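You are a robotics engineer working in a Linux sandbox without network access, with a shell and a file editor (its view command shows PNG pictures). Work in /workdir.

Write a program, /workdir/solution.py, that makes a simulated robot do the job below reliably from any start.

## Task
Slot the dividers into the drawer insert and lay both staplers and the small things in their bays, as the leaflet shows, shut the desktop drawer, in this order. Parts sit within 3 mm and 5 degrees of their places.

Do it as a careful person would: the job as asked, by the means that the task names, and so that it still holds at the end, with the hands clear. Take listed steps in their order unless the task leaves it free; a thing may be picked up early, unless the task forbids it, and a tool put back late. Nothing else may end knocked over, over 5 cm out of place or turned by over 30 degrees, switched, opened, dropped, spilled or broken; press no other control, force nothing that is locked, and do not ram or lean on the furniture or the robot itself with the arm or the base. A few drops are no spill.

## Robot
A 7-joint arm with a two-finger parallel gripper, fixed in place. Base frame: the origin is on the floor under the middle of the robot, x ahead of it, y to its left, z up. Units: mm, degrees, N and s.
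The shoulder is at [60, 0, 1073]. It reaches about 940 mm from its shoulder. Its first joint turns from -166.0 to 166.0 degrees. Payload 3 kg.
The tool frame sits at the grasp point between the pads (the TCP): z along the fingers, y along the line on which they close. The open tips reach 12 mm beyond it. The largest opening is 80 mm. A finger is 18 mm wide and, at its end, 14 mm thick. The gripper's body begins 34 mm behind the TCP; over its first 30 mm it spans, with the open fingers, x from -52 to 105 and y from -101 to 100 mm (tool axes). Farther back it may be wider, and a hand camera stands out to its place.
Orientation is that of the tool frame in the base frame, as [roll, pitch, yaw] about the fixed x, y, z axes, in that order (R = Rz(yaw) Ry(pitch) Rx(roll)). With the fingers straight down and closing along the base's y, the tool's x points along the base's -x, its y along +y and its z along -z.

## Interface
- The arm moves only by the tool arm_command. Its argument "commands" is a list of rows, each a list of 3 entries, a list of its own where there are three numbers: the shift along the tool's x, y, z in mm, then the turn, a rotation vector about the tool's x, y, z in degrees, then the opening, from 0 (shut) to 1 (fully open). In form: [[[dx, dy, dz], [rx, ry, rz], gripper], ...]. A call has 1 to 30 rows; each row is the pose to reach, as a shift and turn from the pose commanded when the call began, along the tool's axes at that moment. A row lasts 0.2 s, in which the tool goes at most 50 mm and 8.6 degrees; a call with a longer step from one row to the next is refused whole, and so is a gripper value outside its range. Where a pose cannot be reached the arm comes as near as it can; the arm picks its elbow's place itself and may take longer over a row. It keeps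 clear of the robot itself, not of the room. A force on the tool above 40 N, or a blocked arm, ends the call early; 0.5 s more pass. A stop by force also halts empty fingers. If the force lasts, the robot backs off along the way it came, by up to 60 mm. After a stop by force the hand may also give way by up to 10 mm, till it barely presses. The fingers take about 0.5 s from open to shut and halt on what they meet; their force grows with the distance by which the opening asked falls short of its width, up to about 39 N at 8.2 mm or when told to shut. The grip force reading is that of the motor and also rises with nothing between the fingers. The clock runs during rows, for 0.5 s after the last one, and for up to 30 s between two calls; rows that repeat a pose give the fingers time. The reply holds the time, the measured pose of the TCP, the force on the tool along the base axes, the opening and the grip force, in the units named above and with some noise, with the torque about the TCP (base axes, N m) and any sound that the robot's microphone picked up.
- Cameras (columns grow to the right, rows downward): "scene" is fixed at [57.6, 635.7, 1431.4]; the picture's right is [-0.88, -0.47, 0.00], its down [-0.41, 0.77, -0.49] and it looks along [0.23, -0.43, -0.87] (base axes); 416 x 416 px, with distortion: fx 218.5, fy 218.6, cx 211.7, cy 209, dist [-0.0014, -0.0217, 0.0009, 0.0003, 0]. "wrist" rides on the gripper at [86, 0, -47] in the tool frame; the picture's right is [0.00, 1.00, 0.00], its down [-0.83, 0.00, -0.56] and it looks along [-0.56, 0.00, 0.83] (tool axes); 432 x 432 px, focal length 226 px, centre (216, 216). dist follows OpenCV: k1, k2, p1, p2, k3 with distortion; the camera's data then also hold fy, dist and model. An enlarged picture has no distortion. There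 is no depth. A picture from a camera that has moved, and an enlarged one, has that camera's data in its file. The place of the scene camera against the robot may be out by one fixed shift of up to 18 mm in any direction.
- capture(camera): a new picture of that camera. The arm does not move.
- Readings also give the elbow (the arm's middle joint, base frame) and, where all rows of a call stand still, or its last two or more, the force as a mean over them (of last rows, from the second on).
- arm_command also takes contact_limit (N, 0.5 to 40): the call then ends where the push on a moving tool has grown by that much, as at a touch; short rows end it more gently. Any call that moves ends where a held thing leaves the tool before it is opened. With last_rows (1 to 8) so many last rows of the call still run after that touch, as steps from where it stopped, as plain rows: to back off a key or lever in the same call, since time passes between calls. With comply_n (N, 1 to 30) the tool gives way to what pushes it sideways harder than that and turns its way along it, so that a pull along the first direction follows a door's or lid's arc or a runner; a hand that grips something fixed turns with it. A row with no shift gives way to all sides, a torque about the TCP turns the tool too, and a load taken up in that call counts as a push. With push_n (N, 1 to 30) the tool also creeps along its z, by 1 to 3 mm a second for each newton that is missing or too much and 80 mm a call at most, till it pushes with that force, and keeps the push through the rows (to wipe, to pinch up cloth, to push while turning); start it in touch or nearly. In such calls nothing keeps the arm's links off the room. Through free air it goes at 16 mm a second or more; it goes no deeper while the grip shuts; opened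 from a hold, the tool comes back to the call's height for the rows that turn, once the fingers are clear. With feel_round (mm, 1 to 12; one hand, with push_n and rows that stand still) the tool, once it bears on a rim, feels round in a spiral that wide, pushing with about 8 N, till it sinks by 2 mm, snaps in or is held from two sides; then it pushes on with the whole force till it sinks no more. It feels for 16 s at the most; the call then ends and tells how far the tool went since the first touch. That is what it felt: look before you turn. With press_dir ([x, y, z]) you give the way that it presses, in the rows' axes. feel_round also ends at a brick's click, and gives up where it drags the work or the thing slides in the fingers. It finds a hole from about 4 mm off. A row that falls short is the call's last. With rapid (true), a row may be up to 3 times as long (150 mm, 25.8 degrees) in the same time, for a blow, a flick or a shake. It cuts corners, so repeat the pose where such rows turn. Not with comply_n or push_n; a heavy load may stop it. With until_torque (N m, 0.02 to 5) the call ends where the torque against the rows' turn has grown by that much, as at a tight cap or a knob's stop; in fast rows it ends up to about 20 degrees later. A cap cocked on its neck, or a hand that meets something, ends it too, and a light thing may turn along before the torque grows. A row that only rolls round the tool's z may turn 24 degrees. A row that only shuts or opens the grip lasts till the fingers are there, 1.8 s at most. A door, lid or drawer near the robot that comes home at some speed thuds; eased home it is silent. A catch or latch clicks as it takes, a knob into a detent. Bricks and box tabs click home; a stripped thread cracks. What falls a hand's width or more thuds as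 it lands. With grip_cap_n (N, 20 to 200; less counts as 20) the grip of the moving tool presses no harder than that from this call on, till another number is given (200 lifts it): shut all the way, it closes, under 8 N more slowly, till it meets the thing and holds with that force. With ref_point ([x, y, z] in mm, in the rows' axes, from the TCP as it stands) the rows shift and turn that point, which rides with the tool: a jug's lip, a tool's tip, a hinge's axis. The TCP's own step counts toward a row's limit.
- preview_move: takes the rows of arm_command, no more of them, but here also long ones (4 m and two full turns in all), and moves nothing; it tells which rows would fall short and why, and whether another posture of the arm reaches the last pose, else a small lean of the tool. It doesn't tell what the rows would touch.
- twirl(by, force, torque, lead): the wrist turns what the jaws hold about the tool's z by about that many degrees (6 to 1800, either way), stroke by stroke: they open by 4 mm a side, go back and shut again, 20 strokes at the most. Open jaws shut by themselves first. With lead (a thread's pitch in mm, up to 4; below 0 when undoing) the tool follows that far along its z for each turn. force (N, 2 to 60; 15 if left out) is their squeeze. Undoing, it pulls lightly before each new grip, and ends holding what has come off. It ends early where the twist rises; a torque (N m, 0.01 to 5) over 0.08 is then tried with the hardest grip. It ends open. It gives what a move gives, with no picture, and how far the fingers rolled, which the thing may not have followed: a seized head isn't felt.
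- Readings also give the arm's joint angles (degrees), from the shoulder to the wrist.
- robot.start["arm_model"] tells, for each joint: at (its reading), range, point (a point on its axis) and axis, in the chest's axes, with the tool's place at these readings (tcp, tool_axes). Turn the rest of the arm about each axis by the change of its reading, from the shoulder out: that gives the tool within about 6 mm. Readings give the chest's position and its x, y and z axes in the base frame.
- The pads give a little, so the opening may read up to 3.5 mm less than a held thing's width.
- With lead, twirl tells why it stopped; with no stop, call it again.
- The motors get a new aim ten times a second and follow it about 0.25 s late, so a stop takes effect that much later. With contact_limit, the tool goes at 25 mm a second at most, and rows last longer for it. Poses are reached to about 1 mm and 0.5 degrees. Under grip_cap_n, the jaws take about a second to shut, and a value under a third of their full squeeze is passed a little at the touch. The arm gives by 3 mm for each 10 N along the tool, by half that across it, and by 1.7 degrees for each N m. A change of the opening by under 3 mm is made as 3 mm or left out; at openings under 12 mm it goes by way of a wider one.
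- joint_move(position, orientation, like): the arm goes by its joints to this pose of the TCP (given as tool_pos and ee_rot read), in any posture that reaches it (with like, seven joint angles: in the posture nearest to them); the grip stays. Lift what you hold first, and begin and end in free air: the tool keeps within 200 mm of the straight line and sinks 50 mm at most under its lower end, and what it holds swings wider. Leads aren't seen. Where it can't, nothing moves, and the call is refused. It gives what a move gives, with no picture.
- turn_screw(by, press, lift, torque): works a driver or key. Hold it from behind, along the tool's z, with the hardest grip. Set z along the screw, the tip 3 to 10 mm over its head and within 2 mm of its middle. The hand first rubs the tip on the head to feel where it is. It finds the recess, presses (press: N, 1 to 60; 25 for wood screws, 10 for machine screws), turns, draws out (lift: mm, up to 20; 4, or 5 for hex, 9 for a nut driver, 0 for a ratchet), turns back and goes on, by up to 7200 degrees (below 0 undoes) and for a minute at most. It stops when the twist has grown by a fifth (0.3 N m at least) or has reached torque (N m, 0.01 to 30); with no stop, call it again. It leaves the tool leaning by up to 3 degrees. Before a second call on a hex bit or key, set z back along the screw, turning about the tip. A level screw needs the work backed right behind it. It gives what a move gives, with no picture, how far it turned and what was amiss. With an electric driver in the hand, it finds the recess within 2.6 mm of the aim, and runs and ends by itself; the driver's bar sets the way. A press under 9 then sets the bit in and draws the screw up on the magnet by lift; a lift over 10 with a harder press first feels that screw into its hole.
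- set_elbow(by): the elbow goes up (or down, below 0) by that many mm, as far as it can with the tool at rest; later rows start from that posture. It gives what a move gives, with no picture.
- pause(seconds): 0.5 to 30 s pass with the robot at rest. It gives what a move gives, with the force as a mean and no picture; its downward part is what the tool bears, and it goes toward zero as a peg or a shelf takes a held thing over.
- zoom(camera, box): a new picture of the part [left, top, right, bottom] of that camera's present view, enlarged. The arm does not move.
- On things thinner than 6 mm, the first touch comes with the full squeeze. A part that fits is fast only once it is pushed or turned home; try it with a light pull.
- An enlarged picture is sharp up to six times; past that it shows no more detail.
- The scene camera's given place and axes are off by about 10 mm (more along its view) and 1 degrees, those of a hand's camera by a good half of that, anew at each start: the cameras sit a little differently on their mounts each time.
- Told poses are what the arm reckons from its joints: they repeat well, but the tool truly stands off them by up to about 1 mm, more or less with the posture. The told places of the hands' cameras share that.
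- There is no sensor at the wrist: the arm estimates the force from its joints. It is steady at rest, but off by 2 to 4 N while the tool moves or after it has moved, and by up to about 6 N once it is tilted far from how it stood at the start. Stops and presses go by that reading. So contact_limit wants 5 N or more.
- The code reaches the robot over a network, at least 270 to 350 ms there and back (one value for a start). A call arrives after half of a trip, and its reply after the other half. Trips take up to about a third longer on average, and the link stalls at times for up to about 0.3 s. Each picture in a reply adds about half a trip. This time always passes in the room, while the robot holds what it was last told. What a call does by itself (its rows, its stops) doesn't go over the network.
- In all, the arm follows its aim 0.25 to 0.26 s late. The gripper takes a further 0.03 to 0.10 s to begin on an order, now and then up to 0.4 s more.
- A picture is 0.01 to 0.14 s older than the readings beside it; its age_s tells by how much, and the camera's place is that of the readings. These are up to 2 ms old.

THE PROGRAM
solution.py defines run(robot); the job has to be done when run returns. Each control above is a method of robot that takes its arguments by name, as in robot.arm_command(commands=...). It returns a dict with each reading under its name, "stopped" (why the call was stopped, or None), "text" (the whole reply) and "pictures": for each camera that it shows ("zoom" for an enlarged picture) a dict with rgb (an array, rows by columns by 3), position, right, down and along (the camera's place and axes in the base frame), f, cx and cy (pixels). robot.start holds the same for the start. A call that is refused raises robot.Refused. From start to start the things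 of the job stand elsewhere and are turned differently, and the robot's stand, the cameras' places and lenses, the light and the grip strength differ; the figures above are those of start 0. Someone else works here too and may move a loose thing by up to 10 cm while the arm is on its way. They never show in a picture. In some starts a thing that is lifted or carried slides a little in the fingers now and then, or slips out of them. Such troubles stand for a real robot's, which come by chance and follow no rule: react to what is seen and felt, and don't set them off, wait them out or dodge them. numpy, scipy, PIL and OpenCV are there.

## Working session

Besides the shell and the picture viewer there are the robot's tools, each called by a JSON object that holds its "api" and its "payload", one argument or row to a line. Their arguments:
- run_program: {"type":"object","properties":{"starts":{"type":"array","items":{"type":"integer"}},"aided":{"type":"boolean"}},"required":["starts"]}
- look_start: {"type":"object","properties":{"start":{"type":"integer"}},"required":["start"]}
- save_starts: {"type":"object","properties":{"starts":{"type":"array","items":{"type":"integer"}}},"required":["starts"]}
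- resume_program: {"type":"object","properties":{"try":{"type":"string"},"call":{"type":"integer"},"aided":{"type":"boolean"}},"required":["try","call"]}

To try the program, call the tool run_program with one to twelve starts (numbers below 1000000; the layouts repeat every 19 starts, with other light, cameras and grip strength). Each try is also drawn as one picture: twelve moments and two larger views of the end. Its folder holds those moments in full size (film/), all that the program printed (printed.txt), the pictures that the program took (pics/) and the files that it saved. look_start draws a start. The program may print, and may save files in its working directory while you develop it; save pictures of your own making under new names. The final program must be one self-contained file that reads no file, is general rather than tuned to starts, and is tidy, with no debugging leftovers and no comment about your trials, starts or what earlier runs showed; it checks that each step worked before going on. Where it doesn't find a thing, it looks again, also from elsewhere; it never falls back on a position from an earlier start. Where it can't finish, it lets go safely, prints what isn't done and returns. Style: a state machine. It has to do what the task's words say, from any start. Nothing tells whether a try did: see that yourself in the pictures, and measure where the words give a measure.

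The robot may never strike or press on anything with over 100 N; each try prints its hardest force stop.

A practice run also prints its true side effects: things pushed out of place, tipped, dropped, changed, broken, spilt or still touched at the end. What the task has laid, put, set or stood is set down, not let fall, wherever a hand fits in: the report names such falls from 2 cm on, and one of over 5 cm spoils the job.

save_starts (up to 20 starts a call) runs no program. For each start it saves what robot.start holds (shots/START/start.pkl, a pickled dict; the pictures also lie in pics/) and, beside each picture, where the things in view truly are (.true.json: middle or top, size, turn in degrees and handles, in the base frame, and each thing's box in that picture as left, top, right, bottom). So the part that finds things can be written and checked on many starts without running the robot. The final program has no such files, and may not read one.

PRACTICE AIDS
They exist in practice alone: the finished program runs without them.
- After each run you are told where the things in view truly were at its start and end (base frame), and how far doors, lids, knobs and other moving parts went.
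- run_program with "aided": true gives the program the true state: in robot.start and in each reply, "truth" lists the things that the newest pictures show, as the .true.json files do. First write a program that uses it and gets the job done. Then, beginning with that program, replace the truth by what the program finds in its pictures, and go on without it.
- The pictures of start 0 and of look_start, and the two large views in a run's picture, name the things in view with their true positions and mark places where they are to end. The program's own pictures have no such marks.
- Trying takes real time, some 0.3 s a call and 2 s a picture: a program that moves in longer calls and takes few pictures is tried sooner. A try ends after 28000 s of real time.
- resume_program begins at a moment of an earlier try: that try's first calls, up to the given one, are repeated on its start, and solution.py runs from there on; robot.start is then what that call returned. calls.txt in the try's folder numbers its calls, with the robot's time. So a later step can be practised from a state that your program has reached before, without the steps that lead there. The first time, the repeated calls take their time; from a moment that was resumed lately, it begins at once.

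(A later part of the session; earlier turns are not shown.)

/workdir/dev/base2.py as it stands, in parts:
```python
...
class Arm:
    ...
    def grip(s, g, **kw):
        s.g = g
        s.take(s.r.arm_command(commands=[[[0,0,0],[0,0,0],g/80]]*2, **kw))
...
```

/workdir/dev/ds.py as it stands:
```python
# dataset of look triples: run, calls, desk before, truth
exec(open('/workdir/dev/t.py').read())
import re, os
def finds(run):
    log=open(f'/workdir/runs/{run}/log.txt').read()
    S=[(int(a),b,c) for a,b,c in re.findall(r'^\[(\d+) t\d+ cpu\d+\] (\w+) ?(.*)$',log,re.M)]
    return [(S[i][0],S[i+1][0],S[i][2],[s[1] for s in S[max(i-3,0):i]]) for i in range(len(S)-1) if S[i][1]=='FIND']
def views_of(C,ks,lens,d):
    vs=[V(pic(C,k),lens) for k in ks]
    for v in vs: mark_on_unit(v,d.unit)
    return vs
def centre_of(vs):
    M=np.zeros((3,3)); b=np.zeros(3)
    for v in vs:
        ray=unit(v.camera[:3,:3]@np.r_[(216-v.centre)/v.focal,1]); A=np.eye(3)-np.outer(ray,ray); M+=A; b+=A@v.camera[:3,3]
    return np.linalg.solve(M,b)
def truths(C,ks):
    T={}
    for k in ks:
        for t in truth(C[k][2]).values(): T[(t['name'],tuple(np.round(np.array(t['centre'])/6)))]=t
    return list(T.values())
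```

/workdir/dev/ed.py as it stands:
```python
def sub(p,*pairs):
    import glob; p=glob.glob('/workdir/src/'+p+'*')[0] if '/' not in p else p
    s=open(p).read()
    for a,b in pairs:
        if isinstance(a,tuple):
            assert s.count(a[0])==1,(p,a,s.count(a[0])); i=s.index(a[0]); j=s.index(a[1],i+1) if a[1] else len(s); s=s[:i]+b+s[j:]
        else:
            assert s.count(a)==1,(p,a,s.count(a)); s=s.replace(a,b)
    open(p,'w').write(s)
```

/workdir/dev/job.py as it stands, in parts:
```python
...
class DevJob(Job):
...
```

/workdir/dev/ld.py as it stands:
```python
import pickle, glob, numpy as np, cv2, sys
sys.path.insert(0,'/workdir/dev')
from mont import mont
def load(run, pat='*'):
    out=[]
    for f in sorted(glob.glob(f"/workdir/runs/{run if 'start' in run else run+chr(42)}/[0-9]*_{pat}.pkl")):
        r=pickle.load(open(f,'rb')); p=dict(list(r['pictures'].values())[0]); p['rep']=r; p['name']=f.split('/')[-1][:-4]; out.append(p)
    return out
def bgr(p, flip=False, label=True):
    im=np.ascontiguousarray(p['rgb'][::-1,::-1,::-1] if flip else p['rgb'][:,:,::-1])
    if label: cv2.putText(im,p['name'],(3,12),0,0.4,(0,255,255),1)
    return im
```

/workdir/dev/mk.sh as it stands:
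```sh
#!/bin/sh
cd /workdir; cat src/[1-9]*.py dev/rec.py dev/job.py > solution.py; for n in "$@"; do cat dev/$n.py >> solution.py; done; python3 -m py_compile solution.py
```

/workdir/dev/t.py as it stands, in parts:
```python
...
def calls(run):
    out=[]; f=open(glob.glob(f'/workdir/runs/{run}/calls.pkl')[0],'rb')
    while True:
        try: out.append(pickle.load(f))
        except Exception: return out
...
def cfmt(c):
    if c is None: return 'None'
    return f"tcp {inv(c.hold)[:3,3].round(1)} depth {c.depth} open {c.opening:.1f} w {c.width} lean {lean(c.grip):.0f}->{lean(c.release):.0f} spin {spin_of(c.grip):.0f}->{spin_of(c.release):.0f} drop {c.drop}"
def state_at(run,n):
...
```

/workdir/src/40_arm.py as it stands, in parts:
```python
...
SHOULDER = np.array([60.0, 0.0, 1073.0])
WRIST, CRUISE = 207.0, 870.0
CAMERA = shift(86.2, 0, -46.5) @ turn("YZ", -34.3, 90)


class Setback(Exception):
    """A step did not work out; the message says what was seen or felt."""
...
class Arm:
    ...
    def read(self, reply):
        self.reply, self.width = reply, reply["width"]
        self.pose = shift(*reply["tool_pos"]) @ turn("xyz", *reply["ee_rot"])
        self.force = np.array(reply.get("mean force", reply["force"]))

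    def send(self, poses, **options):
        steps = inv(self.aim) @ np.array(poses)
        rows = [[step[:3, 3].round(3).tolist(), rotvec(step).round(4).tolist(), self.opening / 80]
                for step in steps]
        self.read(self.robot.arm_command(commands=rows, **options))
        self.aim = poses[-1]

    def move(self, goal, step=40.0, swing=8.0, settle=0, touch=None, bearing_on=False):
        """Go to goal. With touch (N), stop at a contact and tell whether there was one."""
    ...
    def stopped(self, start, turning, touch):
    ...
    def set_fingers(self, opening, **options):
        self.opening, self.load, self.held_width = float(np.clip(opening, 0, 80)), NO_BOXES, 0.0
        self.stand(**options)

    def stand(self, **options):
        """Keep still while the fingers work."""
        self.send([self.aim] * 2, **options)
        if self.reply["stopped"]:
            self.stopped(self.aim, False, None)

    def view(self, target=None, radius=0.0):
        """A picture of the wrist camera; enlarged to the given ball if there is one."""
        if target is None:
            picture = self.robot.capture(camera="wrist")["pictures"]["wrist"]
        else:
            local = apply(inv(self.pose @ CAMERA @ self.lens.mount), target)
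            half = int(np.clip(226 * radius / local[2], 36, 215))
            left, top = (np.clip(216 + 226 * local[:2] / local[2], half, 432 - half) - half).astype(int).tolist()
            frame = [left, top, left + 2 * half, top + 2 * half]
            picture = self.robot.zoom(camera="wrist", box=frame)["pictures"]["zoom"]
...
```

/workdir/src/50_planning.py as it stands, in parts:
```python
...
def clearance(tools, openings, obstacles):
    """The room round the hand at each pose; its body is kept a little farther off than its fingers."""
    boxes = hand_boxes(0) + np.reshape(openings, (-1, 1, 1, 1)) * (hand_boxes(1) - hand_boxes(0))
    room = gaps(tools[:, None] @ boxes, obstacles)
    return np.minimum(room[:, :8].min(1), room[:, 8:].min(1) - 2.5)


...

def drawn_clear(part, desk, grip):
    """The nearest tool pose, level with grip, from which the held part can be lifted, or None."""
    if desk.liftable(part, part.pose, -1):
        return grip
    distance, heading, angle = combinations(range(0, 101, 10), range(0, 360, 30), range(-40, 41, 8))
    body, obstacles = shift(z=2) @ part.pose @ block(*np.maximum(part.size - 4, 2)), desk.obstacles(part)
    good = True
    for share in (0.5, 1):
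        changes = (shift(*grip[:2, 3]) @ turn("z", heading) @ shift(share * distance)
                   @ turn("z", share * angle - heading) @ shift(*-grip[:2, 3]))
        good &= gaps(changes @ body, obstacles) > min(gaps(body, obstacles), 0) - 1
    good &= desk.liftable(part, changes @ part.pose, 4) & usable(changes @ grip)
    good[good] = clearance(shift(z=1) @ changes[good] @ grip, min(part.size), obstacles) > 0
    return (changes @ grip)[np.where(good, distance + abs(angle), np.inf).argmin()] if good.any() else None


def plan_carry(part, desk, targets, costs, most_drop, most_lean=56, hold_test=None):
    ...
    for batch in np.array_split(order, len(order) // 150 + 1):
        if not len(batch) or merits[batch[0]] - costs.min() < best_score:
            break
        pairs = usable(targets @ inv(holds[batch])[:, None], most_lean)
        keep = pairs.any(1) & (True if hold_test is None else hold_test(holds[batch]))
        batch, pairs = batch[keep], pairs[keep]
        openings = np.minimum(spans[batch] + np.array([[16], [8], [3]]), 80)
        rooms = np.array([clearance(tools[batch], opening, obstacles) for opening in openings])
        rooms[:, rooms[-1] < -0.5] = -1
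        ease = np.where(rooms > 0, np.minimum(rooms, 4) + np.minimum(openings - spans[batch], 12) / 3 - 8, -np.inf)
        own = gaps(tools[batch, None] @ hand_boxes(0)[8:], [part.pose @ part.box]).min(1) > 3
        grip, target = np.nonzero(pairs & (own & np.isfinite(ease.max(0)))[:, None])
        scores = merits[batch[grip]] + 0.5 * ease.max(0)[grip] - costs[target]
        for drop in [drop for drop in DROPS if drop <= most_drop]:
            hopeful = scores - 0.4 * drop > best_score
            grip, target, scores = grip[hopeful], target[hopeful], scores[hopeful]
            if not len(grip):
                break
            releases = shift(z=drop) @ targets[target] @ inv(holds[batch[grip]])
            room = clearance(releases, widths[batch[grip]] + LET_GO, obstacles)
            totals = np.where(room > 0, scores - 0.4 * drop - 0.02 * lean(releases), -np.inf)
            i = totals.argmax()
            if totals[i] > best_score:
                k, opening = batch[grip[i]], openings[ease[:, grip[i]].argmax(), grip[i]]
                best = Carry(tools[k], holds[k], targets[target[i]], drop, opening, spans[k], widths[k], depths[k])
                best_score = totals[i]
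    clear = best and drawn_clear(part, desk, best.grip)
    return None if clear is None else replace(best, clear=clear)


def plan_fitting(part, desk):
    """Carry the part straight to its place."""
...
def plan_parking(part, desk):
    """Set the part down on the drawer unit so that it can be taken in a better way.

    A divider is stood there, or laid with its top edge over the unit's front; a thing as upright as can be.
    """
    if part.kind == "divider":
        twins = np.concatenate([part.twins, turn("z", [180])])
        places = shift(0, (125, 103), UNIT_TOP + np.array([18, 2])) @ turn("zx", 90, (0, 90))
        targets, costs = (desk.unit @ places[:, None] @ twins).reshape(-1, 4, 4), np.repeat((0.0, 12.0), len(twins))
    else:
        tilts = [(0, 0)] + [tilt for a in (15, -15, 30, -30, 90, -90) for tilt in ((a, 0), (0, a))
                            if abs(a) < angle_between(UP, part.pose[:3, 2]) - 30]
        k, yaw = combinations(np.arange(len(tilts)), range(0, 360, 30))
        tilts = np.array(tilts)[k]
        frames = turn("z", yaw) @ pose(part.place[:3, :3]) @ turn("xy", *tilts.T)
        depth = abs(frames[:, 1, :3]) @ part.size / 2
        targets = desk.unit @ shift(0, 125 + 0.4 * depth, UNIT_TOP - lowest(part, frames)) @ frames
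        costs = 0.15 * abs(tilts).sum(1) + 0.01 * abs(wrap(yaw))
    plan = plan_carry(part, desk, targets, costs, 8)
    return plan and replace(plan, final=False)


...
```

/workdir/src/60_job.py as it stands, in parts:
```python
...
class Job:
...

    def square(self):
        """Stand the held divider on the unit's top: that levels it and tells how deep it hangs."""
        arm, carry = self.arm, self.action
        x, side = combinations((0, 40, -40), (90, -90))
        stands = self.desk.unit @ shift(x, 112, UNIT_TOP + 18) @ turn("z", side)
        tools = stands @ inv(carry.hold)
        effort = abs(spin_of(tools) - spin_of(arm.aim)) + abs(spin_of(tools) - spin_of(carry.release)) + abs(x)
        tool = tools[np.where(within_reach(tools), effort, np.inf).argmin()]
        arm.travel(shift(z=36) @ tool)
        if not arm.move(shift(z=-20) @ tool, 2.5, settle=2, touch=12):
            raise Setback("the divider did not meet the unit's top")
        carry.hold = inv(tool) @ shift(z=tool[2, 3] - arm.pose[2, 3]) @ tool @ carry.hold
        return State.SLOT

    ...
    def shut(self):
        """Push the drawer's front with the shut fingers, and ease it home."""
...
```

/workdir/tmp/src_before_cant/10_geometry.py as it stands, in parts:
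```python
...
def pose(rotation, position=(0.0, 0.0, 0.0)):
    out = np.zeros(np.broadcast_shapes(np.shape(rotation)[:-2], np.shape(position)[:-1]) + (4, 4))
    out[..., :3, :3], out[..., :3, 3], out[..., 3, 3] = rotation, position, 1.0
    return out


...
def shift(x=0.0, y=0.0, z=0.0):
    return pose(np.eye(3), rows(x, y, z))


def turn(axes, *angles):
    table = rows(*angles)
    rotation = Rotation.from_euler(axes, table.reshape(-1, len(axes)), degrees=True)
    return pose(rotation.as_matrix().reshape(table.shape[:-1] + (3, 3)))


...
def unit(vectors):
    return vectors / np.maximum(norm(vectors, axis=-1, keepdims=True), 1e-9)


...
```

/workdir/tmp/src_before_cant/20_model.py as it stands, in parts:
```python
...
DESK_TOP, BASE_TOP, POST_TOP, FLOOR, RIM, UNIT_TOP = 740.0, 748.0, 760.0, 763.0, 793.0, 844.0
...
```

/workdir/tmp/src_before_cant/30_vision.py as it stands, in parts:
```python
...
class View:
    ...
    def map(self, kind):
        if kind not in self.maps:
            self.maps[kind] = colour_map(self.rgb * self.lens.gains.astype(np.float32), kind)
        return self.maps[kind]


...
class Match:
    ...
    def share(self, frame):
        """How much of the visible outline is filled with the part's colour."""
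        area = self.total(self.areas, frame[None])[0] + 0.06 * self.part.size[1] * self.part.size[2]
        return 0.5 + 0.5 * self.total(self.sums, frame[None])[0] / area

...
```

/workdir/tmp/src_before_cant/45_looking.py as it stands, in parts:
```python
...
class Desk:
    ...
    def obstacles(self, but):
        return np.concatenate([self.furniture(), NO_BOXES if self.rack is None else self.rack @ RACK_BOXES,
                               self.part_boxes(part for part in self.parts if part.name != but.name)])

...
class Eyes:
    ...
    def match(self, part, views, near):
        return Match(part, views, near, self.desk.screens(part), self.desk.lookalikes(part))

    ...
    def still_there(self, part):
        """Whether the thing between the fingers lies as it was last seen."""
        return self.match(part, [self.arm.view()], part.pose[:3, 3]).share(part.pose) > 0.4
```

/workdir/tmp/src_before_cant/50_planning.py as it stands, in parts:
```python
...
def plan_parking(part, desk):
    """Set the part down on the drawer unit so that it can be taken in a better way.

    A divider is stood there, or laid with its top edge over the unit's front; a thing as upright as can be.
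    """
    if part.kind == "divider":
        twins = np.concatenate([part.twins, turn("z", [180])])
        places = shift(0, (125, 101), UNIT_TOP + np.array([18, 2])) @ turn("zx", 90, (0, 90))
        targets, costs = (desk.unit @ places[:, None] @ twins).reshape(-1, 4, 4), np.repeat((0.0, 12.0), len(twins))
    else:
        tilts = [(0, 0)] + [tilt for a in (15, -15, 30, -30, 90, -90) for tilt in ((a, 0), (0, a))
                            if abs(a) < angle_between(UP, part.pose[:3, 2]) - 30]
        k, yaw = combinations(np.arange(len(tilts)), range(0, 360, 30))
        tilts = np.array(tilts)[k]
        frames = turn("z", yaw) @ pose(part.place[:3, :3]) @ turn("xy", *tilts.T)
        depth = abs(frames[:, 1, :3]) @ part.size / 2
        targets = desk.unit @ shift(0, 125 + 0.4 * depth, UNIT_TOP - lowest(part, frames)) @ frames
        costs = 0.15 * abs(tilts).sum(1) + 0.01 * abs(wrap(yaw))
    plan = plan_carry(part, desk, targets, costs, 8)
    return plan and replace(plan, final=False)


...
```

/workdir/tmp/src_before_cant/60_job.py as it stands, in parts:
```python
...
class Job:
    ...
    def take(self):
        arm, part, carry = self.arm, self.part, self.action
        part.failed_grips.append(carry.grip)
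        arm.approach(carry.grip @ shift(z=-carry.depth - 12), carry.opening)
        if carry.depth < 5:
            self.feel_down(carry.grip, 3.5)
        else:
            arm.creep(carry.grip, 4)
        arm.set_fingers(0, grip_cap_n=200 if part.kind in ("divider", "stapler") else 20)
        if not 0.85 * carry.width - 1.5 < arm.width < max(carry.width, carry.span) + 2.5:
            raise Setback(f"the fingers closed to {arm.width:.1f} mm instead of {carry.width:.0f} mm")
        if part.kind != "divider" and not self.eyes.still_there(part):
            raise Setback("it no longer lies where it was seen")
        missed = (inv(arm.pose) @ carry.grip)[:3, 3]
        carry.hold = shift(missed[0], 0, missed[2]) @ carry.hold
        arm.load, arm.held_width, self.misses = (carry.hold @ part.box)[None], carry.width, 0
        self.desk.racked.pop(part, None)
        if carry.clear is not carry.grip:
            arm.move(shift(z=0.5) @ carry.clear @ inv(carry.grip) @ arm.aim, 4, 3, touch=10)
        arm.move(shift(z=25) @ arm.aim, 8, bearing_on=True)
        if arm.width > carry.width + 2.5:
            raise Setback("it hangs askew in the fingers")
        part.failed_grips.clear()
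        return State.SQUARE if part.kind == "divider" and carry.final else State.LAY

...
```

```bash
cd /workdir && grep -v "fit_" runs/031_start90/log.txt | cut -c1-200; python3 - <<'EOF'
exec(open('/workdir/dev/t.py').read())
C=calls('031_start90')
for n in range(3,10):
    name,kw,rep=C[n]; print(n,{k:v for k,v in kw.items() if k!='commands'},rep['clock'],rep['tool_pos'],rep['force'],rep['width'],rep['grasp_force'],rep['stopped'])
EOF
```

```text
[0 t0 cpu1] SURVEY 
   insert [ 0.2 -0.4  0. ] yaw 0.0 tilt 0.0 | not in view
   mount [0.  3.  0.3] [-0.4 -0.3 -0.5] gains [86.7 87.1 91.2] unit [ 0.2 -1.1  0. ] yaw -0.1 tilt 0.0
[0 t0 cpu1] PLAN second plain divider
      plan_fitting ok (1.6s)
   carry final True tcp in part [ 0.  -8.8 14.2] depth 16.0 open 33.6 w 4.0 lean 50 -> 20 spin 25 -> -47 drop 0
[0 t0 cpu2] TAKE second plain divider
  >> 6 stopped in row 1: the force on the tool passed its limit at 67 N (the readings are from after the st
TAKE (second plain divider): the arm stopped: stopped in row 1: the force on the tool passed its limit at 67 N (the readings are from after the stop); the commanded pose is now the measured one
   hold [ 0.  -8.8 14.2] w 0.0 F [-3.5 -0.2 -0.8]
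[6 t395 cpu2] RECOVER second plain divider
[7 t397 cpu2] CHECK second plain divider
   insert [0.2 0.  0. ] yaw 0.1 tilt 0.0 | TRUE [  0.9   0.3 776. ] yaw -0.1 tilt 0 [759.0, 793.0]
[12 t405 cpu4] FIND second plain divider
   seen [-13.7 183.4 846. ] yaw 92.9 tilt 90.0 | TRUE [-13.6 183.4 846. ] yaw 89.9 tilt 90 [844.0, 848.0] misfit [194.9 118.4]
[30 t445 cpu7] PLAN second plain divider
      plan_drag none (0.0s)
      plan_fitting none (0.5s)
      plan_parking none (0.8s)
      plan_shift ok (0.8s)
   stroke True [-88.8 175.7 864.2] yaw 162.9 tilt 160.0 -> [-73.3 116.5 864.2] yaw -176.1 tilt 160.0 3
[30 t445 cpu9] NUDGE second plain divider
[38 t464 cpu9] CHECK second plain divider
   insert [0.2 0.1 0. ] yaw 0.0 tilt 0.0 | TRUE [  0.9   0.3 776. ] yaw -0.1 tilt 0 [759.0, 793.0]
[42 t470 cpu10] FIND second plain divider
   seen [ -4.1 148.2 846. ] yaw 111.2 tilt 90.0 | TRUE [ -3.8 148.  846. ] yaw 89.9 tilt 90 [844.0, 848.0] misfit [161.8 108.6]
[54 t496 cpu11] PLAN second plain divider
      plan_drag none (0.0s)
      plan_fitting none (1.1s)
      plan_parking ok (1.8s)
   carry final False tcp in part [-11.  60.  -0.] depth 3.0 open 52.0 w 36.0 lean 0 -> 0 spin 61 -> -132 drop 0
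[54 t496 cpu14] TAKE second plain divider
   hold [-11.4  60.2  -0. ] w 34.7 F [-0.3  0.9 -0.4]
[61 t516 cpu14] LAY second plain divider
   let go at [ -0.3 102.3 846. ] F [-0.7  0.9  0.2] w 34.7
[66 t530 cpu14] CHECK second plain divider
   insert [ 0.2 -0.   0. ] yaw 0.0 tilt 0.0 | TRUE [  0.9   0.3 776. ] yaw -0.1 tilt 0 [759.0, 793.0]
[69 t535 cpu15] FIND second plain divider
   seen [  0.8 102.2 846. ] yaw -90.1 tilt 90.0 | TRUE [  1.1 102.1 846. ] yaw 89.9 tilt 90 [844.0, 848.0] misfit [121.2 119.9]
[81 t561 cpu16] PLAN second plain divider
      plan_fitting ok (1.7s)
   carry final True tcp in part [-0.   7.8 17.1] depth 13.0 open 31.1 w 4.0 lean 50 -> 20 spin 24 -> 133 drop 0
[81 t561 cpu18] TAKE second plain divider
   hold [-0.   6.5 19. ] w 3.2 F [-0.5  3.1 -1.6]
[89 t582 cpu18] SQUARE second plain divider
   hold [-0.   6.5 18.7] w 3.2 F [-0.1  2.   1.3]
[95 t596 cpu18] SLOT second plain divider
   let go at [ -2.   -0.9 781.1] F [0.1 1.7 2.6] w 3.2
   hold [-0.   9.2 18.7] w 12.2 F [-0.8  3.2 -0.4]
[110 t624 cpu18] CHECK second plain divider
   insert [0.2 0.1 0. ] yaw 0.1 tilt 0.0 | TRUE [  0.9   0.3 776. ] yaw -0.1 tilt 0 [759.0, 793.0]
[115 t633 cpu19] FIND second plain divider
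   seen [ -1.8   0.1 781. ] yaw 0.1 tilt 0.0 | TRUE [ -1.3  -0.5 781. ] yaw -0.1 tilt 0 [763.0, 799.0] misfit [0. 0.]
[121 t647 cpu20] CHOOSE second plain divider
Not done: the notched divider is not in its place; the short divider is not in its place; the red stapler is not in its place; the blue stapler is not in its place; the orange tape roll is not in its 
3 {} 388.6 [515.4, 566.6, 878.9] [-1.3, 2.3, -0.1] 33.9 0.2 None
4 {'contact_limit': 8.0} 390.1 [515.4, 567.3, 867.1] [-0.5, 2.0, -1.2] 33.9 0.1 None
5 {'contact_limit': 8.0} 392.5 [534.7, 576.4, 849.3] [-1.7, 1.7, -1.4] 33.9 0.1 None
6 {'grip_cap_n': 20} 395.0 [531.7, 574.3, 852.8] [-4.5, 1.0, 2.4] 0.0 4.2 stopped in row 1: the force on the tool passed its limit at 67 N (the readings are from after the stop); the commanded pose is now the measured one
7 {} 397.4 [510.5, 564.6, 871.1] [-0.1, 3.1, -1.9] 0.0 4.4 None
8 {} 399.0 [511.4, 564.4, 924.2] [-0.6, 2.4, -2.1] 0.0 4.6 None
9 {} 401.7 [367.0, 497.7, 926.1] [1.4, 1.6, 0.4] 79.8 0.0 None
```

```bash
cd /workdir && cp tmp/src_before_cant/40_arm.py tmp/src_before_cant/60_job.py src/ && python3 - <<'EOF'
exec(open('/workdir/dev/ed.py').read())
sub('40',("""        self.send([self.aim] * 2, **options)

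""","""        self.send([self.aim] * 2, **options)
        if self.reply["stopped"]:
            self.stopped(self.aim, False, None)

    def close_by_steps(self, span, width):
        \"\"\"Close on a part that has to turn to lie flat on the pads, rising as it is levered against its support.\"\"\"
        rest = self.force[2]
        for opening in np.arange(span, width, -3.2):
            self.set_fingers(opening, grip_cap_n=GENTLE)
            if self.force[2] - rest > 4:
                self.move(shift(z=4) @ self.aim, 2, bearing_on=True)

"""),
("""WRIST, CRUISE = 207.0, 870.0
""","""WRIST, CRUISE = 207.0, 870.0
GENTLE, FIRM = 20, 200  # caps on the grip force
"""))
sub('60',("""        arm.set_fingers(0, grip_cap_n=200 if part.kind in ("divider", "stapler") else 20)
""","""        if carry.span > carry.width + 6:
            arm.close_by_steps(carry.span, carry.width)
        arm.set_fingers(0, grip_cap_n=FIRM if part.kind in ("divider", "stapler") else GENTLE)
"""))
EOF
sh dev/mk.sh resume && echo ok
```

```text
ok
```

{"api": "resume_program", "payload": {
  "try": "030_start90",
  "call": 169,
  "aided": true
}}

```text
start 90: the program ran to its end; ended at 659 s after 128 calls; force stops 1, the hardest at 44 N; side effects: none; picture: runs/032_start90/film.png
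truly, at the start (base frame, mm): plain divider middle [175.0, 700.0, 766.0], turned -54.0 degrees; plain divider middle [218.0, 642.0, 766.0], turned -54.0 degrees; notched divider middle [239.0, 613.0, 766.0], turned -54.0 degrees; short divider middle [197.0, 672.0, 766.0], turned -54.0 degrees; red stapler middle [753.0, 391.0, 773.0], turned 105.0 degrees; blue stapler middle [631.0, 246.0, 773.0], turned -47.0 degrees; yellow staple refill middle [720.0, 211.0, 759.0], turned -15.0 degrees; green staple remover middle [781.0, 179.0, 757.0], turned -45.0 degrees; orange tape roll middle [801.0, 288.0, 757.0], turned -122.0 degrees; desktop drawer middle [428.0, 485.0, 777.0], slid to 200.0 (shut 0.0, open 200.0); divider rack middle [207.0, 656.0, 750.0], turned -54.0 degrees; drawer insert middle [465.0, 521.0, 776.0], turned -45.0 degrees
truly, at the end (base frame, mm): plain divider middle [414.0, 572.0, 781.0], turned -45.0 degrees; plain divider middle [464.0, 523.0, 781.0], turned -45.0 degrees; notched divider middle [241.0, 610.0, 766.0], turned -53.0 degrees; short divider middle [199.0, 669.0, 766.0], turned -53.0 degrees; red stapler middle [753.0, 391.0, 773.0], turned 105.0 degrees; blue stapler middle [631.0, 246.0, 773.0], turned -47.0 degrees; yellow staple refill middle [720.0, 211.0, 759.0], turned -15.0 degrees; green staple remover middle [781.0, 179.0, 757.0], turned -45.0 degrees; orange tape roll middle [801.0, 288.0, 757.0], turned -122.0 degrees; desktop drawer middle [428.0, 485.0, 777.0], slid to 200.0 (shut 0.0, open 200.0); drawer insert middle [465.0, 521.0, 776.0], turned -45.0 degrees; desktop drawer unit middle [612.0, 668.0, 792.0], turned -45.0 degrees; stationery board middle [693.0, 300.0, 744.0], turned -45.0 degrees; divider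 rack middle [209.0, 654.0, 750.0], turned -53.0 degrees
truly, parts that move: desktop drawer slides from 0 (shut) to 200 (open) mm: 200 at the start, 200 to 200 on the way, 200 at the end
```

```bash
cd /workdir && grep -v "fit_" runs/032_start90/log.txt | cut -c1-160 | grep -E "^\[|seen|>>|carry"; cat > tmp/cs.py <<'EOF'
exec(open('/workdir/dev/t.py').read())
C=calls(sys.argv[1])
for rg in sys.argv[2:]:
  a,b=map(int,rg.split('-')); print()
  for n in range(a,b+1):
    name,kw,rep=C[n]
    if name=='arm_command': print(n,round(kw['commands'][-1][2]*80,1),{k:v for k,v in kw.items() if k!='commands'},rep['clock'],rep['tool_pos'],rep['force'],rep.get('mean force'),rep['width'],rep['grasp_force'],(rep['stopped'] or '')[:70])
EOF
python3 tmp/cs.py 032_start90 4-12 88-99
```

```text
[0 t0 cpu0] SURVEY 
[0 t0 cpu0] PLAN second plain divider
   carry final True tcp in part [ 0.  -8.8 14.2] depth 16.0 open 33.6 w 4.0 lean 50 -> 20 spin 25 -> -47 drop 0
[0 t0 cpu2] TAKE second plain divider
  >> 10 stopped in row 2: the force on the tool passed its limit at 44 N (the readings are from after the st
[10 t401 cpu2] RECOVER second plain divider
[11 t403 cpu2] CHECK second plain divider
[16 t411 cpu4] FIND second plain divider
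   seen [-13.5 183.1 846. ] yaw 92.9 tilt 90.0 | TRUE [-13.6 183.4 846. ] yaw 89.9 tilt 90 [844.0, 848.0] misfit [194.8 118.4]
[34 t451 cpu7] PLAN second plain divider
[34 t451 cpu9] NUDGE second plain divider
[42 t470 cpu9] CHECK second plain divider
[46 t476 cpu11] FIND second plain divider
   seen [ -4.5 149.  846. ] yaw 112.0 tilt 90.0 | TRUE [ -4.5 148.8 846. ] yaw 89.9 tilt 90 [844.0, 848.0] misfit [162.7 108.3]
[58 t503 cpu11] PLAN second plain divider
   carry final False tcp in part [-11.  60.  -0.] depth 3.0 open 52.0 w 36.0 lean 0 -> 0 spin 62 -> -132 drop 0
[58 t503 cpu14] TAKE second plain divider
[64 t521 cpu14] LAY second plain divider
[70 t537 cpu14] CHECK second plain divider
[73 t542 cpu16] FIND second plain divider
   seen [  0.4 101.4 846. ] yaw -89.4 tilt 90.0 | TRUE [  1.1 102.1 846. ] yaw 89.9 tilt 90 [844.0, 848.0] misfit [120.6 119.7]
[85 t568 cpu16] PLAN second plain divider
   carry final True tcp in part [-0.   7.8 17.1] depth 13.0 open 31.1 w 4.0 lean 50 -> 20 spin 25 -> 133 drop 0
[85 t568 cpu18] TAKE second plain divider
[96 t593 cpu18] SQUARE second plain divider
[102 t608 cpu18] SLOT second plain divider
[117 t635 cpu18] CHECK second plain divider
[122 t644 cpu19] FIND second plain divider
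   seen [ -1.6   0.2 781. ] yaw 0.1 tilt 0.0 | TRUE [ -1.3   1.  781. ] yaw -0.1 tilt 0 [763.0, 799.0] misfit [0. 0.]
[128 t658 cpu20] CHOOSE second plain divider

4 33.6 {'contact_limit': 8.0} 390.1 [514.7, 567.7, 867.0] [0.1, 2.3, -0.9] None 33.9 0.1 
5 33.6 {'contact_limit': 8.0} 392.7 [533.9, 576.4, 849.1] [-1.0, 2.8, -0.7] None 33.9 0.0 
6 17.6 {'grip_cap_n': 20} 394.9 [534.4, 576.6, 849.2] [-0.9, 2.6, -1.3] [-0.91, 2.65, -1.28] 16.5 0.0 
7 14.4 {'grip_cap_n': 20} 396.1 [534.1, 576.3, 849.2] [-2.6, 1.8, -2.2] [-2.03, 2.03, -1.91] 13.6 0.5 
8 11.2 {'grip_cap_n': 20} 397.9 [533.6, 576.1, 849.6] [-3.0, 1.0, -2.0] [-2.73, 1.34, -2.09] 11.7 0.9 
9 8.0 {'grip_cap_n': 20} 399.2 [532.9, 575.2, 848.9] [-5.0, -2.5, -2.0] [-4.77, -2.02, -1.71] 8.0 2.0 
10 4.8 {'grip_cap_n': 20} 400.8 [532.0, 574.5, 850.5] [-1.1, 2.3, -0.1] [-8.25, -5.05, 2.14] 4.0 0.2 stopped in row 2: the force on the tool passed its limit at 44 N (the 
11 4.8 {} 403.2 [511.7, 564.8, 869.3] [0.2, 3.8, -1.6] None 4.0 0.0 
12 4.8 {} 404.9 [511.6, 565.1, 924.4] [-0.3, 3.6, -1.4] None 4.0 0.1 

88 31.1 {} 579.7 [516.1, 569.0, 878.7] [-0.4, 3.5, -2.1] None 30.7 0.1 
89 31.1 {'contact_limit': 8.0} 581.2 [516.2, 569.0, 866.3] [0.6, 3.1, -0.3] None 30.7 0.0 
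90 31.1 {'contact_limit': 8.0} 583.5 [532.7, 576.5, 850.1] [-1.2, 2.7, -1.3] None 30.7 0.1 
91 15.1 {'grip_cap_n': 20} 585.1 [532.8, 577.2, 852.5] [-0.3, 3.6, 2.1] [-0.88, 2.99, 0.09] 13.3 9.2 
92 11.9 {'grip_cap_n': 20} 586.8 [532.9, 577.4, 852.2] [-3.1, 2.2, 1.2] [-2.23, 2.78, 0.92] 12.6 17.0 
93 8.7 {'grip_cap_n': 20} 588.1 [532.8, 577.4, 852.2] [-3.2, 2.3, 1.3] [-3.05, 2.2, 1.35] 12.5 16.7 
94 5.5 {'grip_cap_n': 20} 589.4 [532.8, 577.4, 852.3] [-3.2, 2.0, 1.4] [-3.15, 2.15, 1.35] 12.5 17.0 
95 0.0 {'grip_cap_n': 200} 591.3 [531.9, 576.9, 854.5] [-5.7, -1.2, 5.3] [-5.17, -0.62, 4.96] 10.2 38.3 
96 0.0 {} 593.4 [532.9, 576.9, 875.2] [-0.9, 2.8, -0.8] None 3.5 12.3 
97 0.0 {} 595.3 [533.0, 577.1, 935.7] [-0.2, 2.9, -1.0] None 3.5 11.5 
98 0.0 {} 598.0 [390.5, 508.2, 935.3] [-0.4, 1.2, -0.4] None 3.5 11.8 
99 0.0 {} 600.5 [546.9, 595.0, 935.4] [-1.2, 0.9, 0.1] None 3.5 11.5 
```

```bash
cd /workdir && cp tmp/src_before_cant/40_arm.py tmp/src_before_cant/60_job.py src/ && python3 - <<'EOF'
exec(open('/workdir/dev/ed.py').read())
sub('40',("""        self.send([self.aim] * 2, **options)

""","""        self.send([self.aim] * 2, **options)
        if self.reply["stopped"]:
            self.stopped(self.aim, False, None)

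"""))
sub('50',("""        rooms[:, rooms[-1] < -0.5] = -1
""","""        rooms[:, np.minimum(rooms[-1], clearance(tools[batch], 0, obstacles)) < -0.5] = -1
"""))
EOF
cat > tmp/pk.py <<'EOF'
exec(open('/workdir/dev/ds.py').read())
for run,n in (('030_start90',172),('029_start76',60),('029_start80',60),('029_start83',60)):
  try: lens,d=state_at(run,n)
  except Exception as e: print(run,e); continue
  print(run)
  for i in (1,3):
   p=d.parts[i]
   for y in (98,100,101,102,103,104,106,108):
    p.pose=d.unit@shift(0,y,846)@turn('zx',90,90)
    c=plan_fitting(p,d)
    if c is None: print(y,None); continue
    print(i,y,cfmt(c),'span %.1f'%c.span,'shut room %.1f'%clearance(c.grip[None],0,d.obstacles(p))[0])
EOF
python3 tmp/pk.py
```

```text
030_start90
1 98 tcp [ 0.  -6.8 19.9] depth 10.0 open 28.5 w 4.0 lean 50->20 spin 24->-47 drop 0 span 12.5 shut room 1.8
1 100 tcp [ 0.  -6.8 19.9] depth 10.0 open 28.5 w 4.0 lean 50->20 spin 24->-47 drop 0 span 12.5 shut room 0.2
1 101 tcp [  0. -60.  20.] depth 10.0 open 32.3 w 4.0 lean 40->0 spin 48->-48 drop 0 span 16.3 shut room -0.1
102 None
103 None
104 None
106 None
108 None
98 None
100 None
101 None
102 None
103 None
104 None
106 None
108 None
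029_start76
1 98 tcp [-0.  -8.7 19.9] depth 10.0 open 28.5 w 4.0 lean 50->15 spin 25->-52 drop 0 span 12.5 shut room 2.1
1 100 tcp [-0.  -8.7 19.9] depth 10.0 open 28.5 w 4.0 lean 50->15 spin 25->-52 drop 0 span 12.5 shut room 0.5
1 101 tcp [-0.  -8.7 19.9] depth 10.0 open 28.5 w 4.0 lean 50->15 spin 25->-52 drop 0 span 12.5 shut room -0.2
102 None
103 None
104 None
106 None
108 None
98 None
100 None
101 None
102 None
103 None
104 None
106 None
108 None
029_start80
1 98 tcp [-0.  -8.7 19.9] depth 10.0 open 28.5 w 4.0 lean 50->15 spin 25->-53 drop 0 span 12.5 shut room 2.1
1 100 tcp [-0.  -8.7 19.9] depth 10.0 open 28.5 w 4.0 lean 50->15 spin 25->-53 drop 0 span 12.5 shut room 0.5
1 101 tcp [-0.  -8.7 19.9] depth 10.0 open 28.5 w 4.0 lean 50->15 spin 25->-53 drop 0 span 12.5 shut room -0.2
102 None
103 None
104 None
106 None
108 None
98 None
100 None
101 None
102 None
103 None
104 None
106 None
108 None
029_start83
1 98 tcp [  0.  -12.3  20. ] depth 10.0 open 32.3 w 4.0 lean 40->5 spin -125->-39 drop 0 span 16.3 shut room 1.3
1 100 tcp [  0.  -12.3  20. ] depth 10.0 open 32.3 w 4.0 lean 40->5 spin -125->-39 drop 0 span 16.3 shut room 0.1
1 101 tcp [ -0. -60.  20.] depth 10.0 open 32.3 w 4.0 lean 40->0 spin 57->-39 drop 0 span 16.3 shut room -0.1
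102 None
103 None
104 None
106 None
108 None
98 None
100 None
101 None
102 None
103 None
104 None
106 None
108 None
```

```bash
cd /workdir && python3 - <<'EOF'
exec(open('/workdir/dev/ed.py').read())
sub('50',("""        rooms[:, np.minimum(rooms[-1], clearance(tools[batch], 0, obstacles)) < -0.5] = -1
""","""        rooms[:, rooms[-1] < -0.5] = -1
"""),
("""def drawn_clear(part, desk, grip):
""",'''def off_the_edge(carry, obstacles):
    """Move the grip along its closing line until even empty fingers shut clear of an edge that the part overhangs."""
    asides = np.array(sorted(range(-9, 10), key=abs))
    grips, openings = carry.grip @ shift(y=asides), np.minimum(carry.opening + 2 * abs(asides), 80)
    good = (clearance(grips, 0, obstacles) > (asides != 0)) & (clearance(grips, openings, obstacles) > 0)
    carry.grip, carry.opening = grips[good.argmax()], openings[good.argmax()]


def drawn_clear(part, desk, grip):
'''),
("""    clear = best and drawn_clear(part, desk, best.grip)
    return None if clear is None else replace(best, clear=clear)
""","""    if best is None:
        return None
    off_the_edge(best, obstacles)
    best.clear = drawn_clear(part, desk, best.grip)
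    return None if best.clear is None else best
"""))
EOF
sed -i 's/for i in (1,3):/for i in (1,):/; s/,(.029_start80.,60),(.029_start83.,60)//' tmp/pk.py; python3 tmp/pk.py; sh dev/mk.sh resume && echo ok
```

```text
030_start90
1 98 tcp [  0.  -10.2  10.5] depth 20.0 open 36.9 w 4.0 lean 50->20 spin 25->-47 drop 0 span 20.9 shut room -6.9
1 100 tcp [ 0.  -8.8 14.2] depth 16.0 open 33.6 w 4.0 lean 50->20 spin 24->-47 drop 0 span 17.6 shut room -5.0
1 101 tcp [ 0.  -8.8 14.2] depth 16.0 open 33.6 w 4.0 lean 50->20 spin 24->-47 drop 0 span 17.6 shut room -6.0
1 102 tcp [ 0.  -7.8 17.1] depth 13.0 open 31.1 w 4.0 lean 50->20 spin 24->-47 drop 0 span 15.1 shut room -4.1
1 103 tcp [ 0.  -7.8 17.1] depth 13.0 open 31.1 w 4.0 lean 50->20 spin 24->-47 drop 0 span 15.1 shut room -5.1
1 104 tcp [ 0. 11. 17.] depth 13.0 open 35.9 w 4.0 lean 40->10 spin -127->133 drop 0 span 19.9 shut room -5.9
1 106 tcp [ 0. 11. 17.] depth 13.0 open 35.9 w 4.0 lean 40->10 spin -127->133 drop 0 span 19.9 shut room -7.2
1 108 tcp [  0.  -12.3  20. ] depth 10.0 open 32.3 w 4.0 lean 40->5 spin 40->-47 drop 0 span 16.3 shut room -5.1
029_start76
1 98 tcp [ -0.  -11.2  10.3] depth 20.0 open 36.9 w 4.0 lean 50->15 spin 26->-52 drop 0 span 20.9 shut room -6.7
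1 100 tcp [ -0.  -10.2  14.1] depth 16.0 open 33.6 w 4.0 lean 50->15 spin 25->-52 drop 0 span 17.6 shut room -4.7
1 101 tcp [ -0.  -10.2  14.1] depth 16.0 open 33.6 w 4.0 lean 50->15 spin 25->-52 drop 0 span 17.6 shut room -5.7
1 102 tcp [ -0.  -10.2  14.1] depth 16.0 open 33.6 w 4.0 lean 50->15 spin 25->-52 drop 0 span 17.6 shut room -6.7
1 103 tcp [-0.  -9.4 17. ] depth 13.0 open 31.1 w 4.0 lean 50->15 spin 25->-52 drop 0 span 15.1 shut room -4.7
1 104 tcp [-0.  -9.4 17. ] depth 13.0 open 31.1 w 4.0 lean 50->15 spin 25->-52 drop 0 span 15.1 shut room -5.5
1 106 tcp [-0. 11. 17.] depth 13.0 open 35.9 w 4.0 lean 40->10 spin -131->128 drop 0 span 19.9 shut room -7.2
1 108 tcp [ -0.  -12.3  20. ] depth 10.0 open 32.3 w 4.0 lean 40->5 spin 36->-52 drop 0 span 16.3 shut room -5.1
ok
```

{"api": "resume_program", "payload": {
  "try": "030_start90",
  "call": 169,
  "aided": true
}}

```text
start 90: the program ran to its end; ended at 650 s after 122 calls; force stops 1, the hardest at 58 N; side effects: none; picture: runs/033_start90/film.png
truly, at the start (base frame, mm): plain divider middle [175.0, 700.0, 766.0], turned -54.0 degrees; plain divider middle [218.0, 642.0, 766.0], turned -54.0 degrees; notched divider middle [239.0, 613.0, 766.0], turned -54.0 degrees; short divider middle [197.0, 672.0, 766.0], turned -54.0 degrees; red stapler middle [753.0, 391.0, 773.0], turned 105.0 degrees; blue stapler middle [631.0, 246.0, 773.0], turned -47.0 degrees; yellow staple refill middle [720.0, 211.0, 759.0], turned -15.0 degrees; green staple remover middle [781.0, 179.0, 757.0], turned -45.0 degrees; orange tape roll middle [801.0, 288.0, 757.0], turned -122.0 degrees; desktop drawer middle [428.0, 485.0, 777.0], slid to 200.0 (shut 0.0, open 200.0); divider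 rack middle [207.0, 656.0, 750.0], turned -54.0 degrees; drawer insert middle [465.0, 521.0, 776.0], turned -45.0 degrees
truly, at the end (base frame, mm): plain divider middle [414.0, 572.0, 781.0], turned -45.0 degrees; plain divider middle [463.0, 522.0, 781.0], turned -45.0 degrees; notched divider middle [241.0, 610.0, 766.0], turned -53.0 degrees; short divider middle [199.0, 669.0, 766.0], turned -53.0 degrees; red stapler middle [753.0, 391.0, 773.0], turned 105.0 degrees; blue stapler middle [631.0, 246.0, 773.0], turned -47.0 degrees; yellow staple refill middle [720.0, 211.0, 759.0], turned -15.0 degrees; green staple remover middle [781.0, 179.0, 757.0], turned -45.0 degrees; orange tape roll middle [801.0, 288.0, 757.0], turned -122.0 degrees; desktop drawer middle [429.0, 485.0, 777.0], slid to 200.0 (shut 0.0, open 200.0); drawer insert middle [465.0, 521.0, 776.0], turned -45.0 degrees; desktop drawer unit middle [612.0, 668.0, 792.0], turned -45.0 degrees; stationery board middle [693.0, 300.0, 744.0], turned -45.0 degrees; divider rack middle [209.0, 654.0, 750.0], turned -53.0 degrees
truly, parts that move: desktop drawer slides from 0 (shut) to 200 (open) mm: 200 at the start, 200 to 200 on the way, 200 at the end
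```

```bash
cd /workdir && cp tmp/src_before_cant/50_planning.py src/ && python3 - <<'EOF'
exec(open('/workdir/dev/ed.py').read())
sub('50',("shift(0, (125, 101), UNIT_TOP","shift(0, (125, 103), UNIT_TOP"))
sub('60',("""        arm.set_fingers(0, grip_cap_n=200 if""","""        if clearance(carry.grip[None], 0, self.desk.obstacles(part)) < -1.5:
            self.feel_between(carry.span)
        arm.set_fingers(0, grip_cap_n=200 if"""),
("""    def square(self):
""",'''    def feel_between(self, span):
        """Make sure of a part that overhangs an edge, which empty fingers would strike as they shut."""
        self.arm.set_fingers(span - 4)
        if self.arm.reply["grasp_force"] < 3 and not self.eyes.still_there(self.part):
            raise Setback("it no longer lies where it was seen")

    def square(self):
'''))
EOF
cat > dev/probe.py <<'EOF'

def _fb(self, span):
    try: Job.feel_between(self, span)
    finally: print('   FEEL span %.1f' % span, 'w', self.arm.width, 'grip', self.arm.reply['grasp_force'], 'F', self.arm.force, 'share %.2f' % self.eyes.match(self.part, [self.arm.view()], self.part.pose[:3, 3]).share(self.part.pose))
DevJob.feel_between = _fb
EOF
sh dev/mk.sh resume probe && echo ok
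```

```text
ok
```

{"api": "resume_program", "payload": {
  "try": "030_start90",
  "call": 169,
  "aided": true
}}

```text
start 90: the program ran to its end; ended at 656 s after 129 calls; force stops 1, the hardest at 72 N; side effects: none; picture: runs/034_start90/film.png
truly, at the start (base frame, mm): plain divider middle [175.0, 700.0, 766.0], turned -54.0 degrees; plain divider middle [218.0, 642.0, 766.0], turned -54.0 degrees; notched divider middle [239.0, 613.0, 766.0], turned -54.0 degrees; short divider middle [197.0, 672.0, 766.0], turned -54.0 degrees; red stapler middle [753.0, 391.0, 773.0], turned 105.0 degrees; blue stapler middle [631.0, 246.0, 773.0], turned -47.0 degrees; yellow staple refill middle [720.0, 211.0, 759.0], turned -15.0 degrees; green staple remover middle [781.0, 179.0, 757.0], turned -45.0 degrees; orange tape roll middle [801.0, 288.0, 757.0], turned -122.0 degrees; desktop drawer middle [428.0, 485.0, 777.0], slid to 200.0 (shut 0.0, open 200.0); divider rack middle [207.0, 656.0, 750.0], turned -54.0 degrees; drawer insert middle [465.0, 521.0, 776.0], turned -45.0 degrees
truly, at the end (base frame, mm): plain divider middle [414.0, 572.0, 781.0], turned -45.0 degrees; plain divider middle [463.0, 522.0, 781.0], turned -45.0 degrees; notched divider middle [241.0, 610.0, 766.0], turned -53.0 degrees; short divider middle [199.0, 669.0, 766.0], turned -53.0 degrees; red stapler middle [753.0, 391.0, 773.0], turned 105.0 degrees; blue stapler middle [631.0, 246.0, 773.0], turned -47.0 degrees; yellow staple refill middle [720.0, 211.0, 759.0], turned -15.0 degrees; green staple remover middle [781.0, 179.0, 757.0], turned -45.0 degrees; orange tape roll middle [801.0, 288.0, 757.0], turned -122.0 degrees; desktop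 drawer middle [429.0, 485.0, 777.0], slid to 200.0 (shut 0.0, open 200.0); drawer insert middle [465.0, 521.0, 776.0], turned -45.0 degrees; desktop drawer unit middle [612.0, 668.0, 792.0], turned -45.0 degrees; stationery board middle [693.0, 300.0, 744.0], turned -45.0 degrees; divider rack middle [209.0, 654.0, 750.0], turned -53.0 degrees
truly, parts that move: desktop drawer slides from 0 (shut) to 200 (open) mm: 200 at the start, 200 to 200 on the way, 200 at the end
```

```bash
cd /workdir && grep -E "FEEL|>>|TAKE" runs/034_start90/log.txt | cut -c1-160; cat dev/sv.py; python3 - <<'EOF'
exec(open('/workdir/dev/t.py').read())
C=calls('034_start90'); print([n for n,c in enumerate(C) if c[0]=='capture'])
EOF
```

```text
[0 t0 cpu2] TAKE second plain divider
   FEEL span 17.6 w 14.1 grip 0.2 F [-1.1  1.6 -1.3] share 0.76
  >> 9 stopped in row 1: the force on the tool passed its limit at 72 N (the readings are from after the st
TAKE (second plain divider): the arm stopped: stopped in row 1: the force on the tool passed its limit at 72 N (the readings are from after the stop); the comma
[57 t498 cpu13] TAKE second plain divider
[84 t563 cpu17] TAKE second plain divider
   FEEL span 15.1 w 12.6 grip 18.5 F [-0.1  3.4  2.1] share 0.82
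# show the last three zooms before each given FIND result: RUN:n ...
exec(open('/workdir/dev/t.py').read())
ims=[]
for a in sys.argv[1:]:
    r,n=a.split(':'); n=int(n); C=calls(r); lens,d=state_at(r,n)
    for k in [k for k in range(n+1) if C[k][0]=='zoom'][-3:]:
        v=V(pic(C,k),lens); B=d.part_boxes(p for p in d.parts if not p.placed and p not in d.racked)
        im=draw(v,[(wires(B),(0,0,255))] if len(B) else []); cv2.putText(im,f'{r[-2:]}:{k}',(3,12),0,0.45,(0,255,255),1); ims.append(im)
mont(ims,'/workdir/tmp/m.png',3,0.9)
[7, 8, 91]
```

```bash
cd /workdir && python3 - <<'EOF'
exec(open('/workdir/dev/ed.py').read())
sub('60',("""        if clearance(carry.grip[None], 0, self""","""        if len(part.failed_grips) == 1 and clearance(carry.grip[None], 0, self"""),
("""        if self.arm.reply["grasp_force"] < 3 and not self.eyes.still_there(self.part):
            raise Setback("it no longer lies where it was seen")
""","""        if self.arm.reply["grasp_force"] < 3:
            raise Setback("the fingers do not feel it where it was seen")
"""))
EOF
sh dev/mk.sh resume probe && echo ok
```

```text
ok
```

{"api": "resume_program", "payload": {
  "try": "030_start90",
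  "call": 169,
  "aided": true
}}

```text
start 90: the program ran to its end; ended at 646 s after 124 calls; force stops 0; side effects: none; picture: runs/035_start90/film.png
truly, at the start (base frame, mm): plain divider middle [175.0, 700.0, 766.0], turned -54.0 degrees; plain divider middle [218.0, 642.0, 766.0], turned -54.0 degrees; notched divider middle [239.0, 613.0, 766.0], turned -54.0 degrees; short divider middle [197.0, 672.0, 766.0], turned -54.0 degrees; red stapler middle [753.0, 391.0, 773.0], turned 105.0 degrees; blue stapler middle [631.0, 246.0, 773.0], turned -47.0 degrees; yellow staple refill middle [720.0, 211.0, 759.0], turned -15.0 degrees; green staple remover middle [781.0, 179.0, 757.0], turned -45.0 degrees; orange tape roll middle [801.0, 288.0, 757.0], turned -122.0 degrees; desktop drawer middle [428.0, 485.0, 777.0], slid to 200.0 (shut 0.0, open 200.0); divider rack middle [207.0, 656.0, 750.0], turned -54.0 degrees; drawer insert middle [465.0, 521.0, 776.0], turned -45.0 degrees
truly, at the end (base frame, mm): plain divider middle [414.0, 572.0, 781.0], turned -45.0 degrees; plain divider middle [464.0, 523.0, 781.0], turned -45.0 degrees; notched divider middle [241.0, 610.0, 766.0], turned -53.0 degrees; short divider middle [199.0, 669.0, 766.0], turned -53.0 degrees; red stapler middle [753.0, 391.0, 773.0], turned 105.0 degrees; blue stapler middle [631.0, 246.0, 773.0], turned -47.0 degrees; yellow staple refill middle [720.0, 211.0, 759.0], turned -15.0 degrees; green staple remover middle [781.0, 179.0, 757.0], turned -45.0 degrees; orange tape roll middle [801.0, 288.0, 757.0], turned -122.0 degrees; desktop drawer middle [428.0, 485.0, 777.0], slid to 200.0 (shut 0.0, open 200.0); drawer insert middle [465.0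, 521.0, 776.0], turned -45.0 degrees; desktop drawer unit middle [612.0, 668.0, 792.0], turned -45.0 degrees; stationery board middle [693.0, 300.0, 744.0], turned -45.0 degrees; divider rack middle [209.0, 654.0, 750.0], turned -53.0 degrees
truly, parts that move: desktop drawer slides from 0 (shut) to 200 (open) mm: 200 at the start, 200 to 200 on the way, 200 at the end
```

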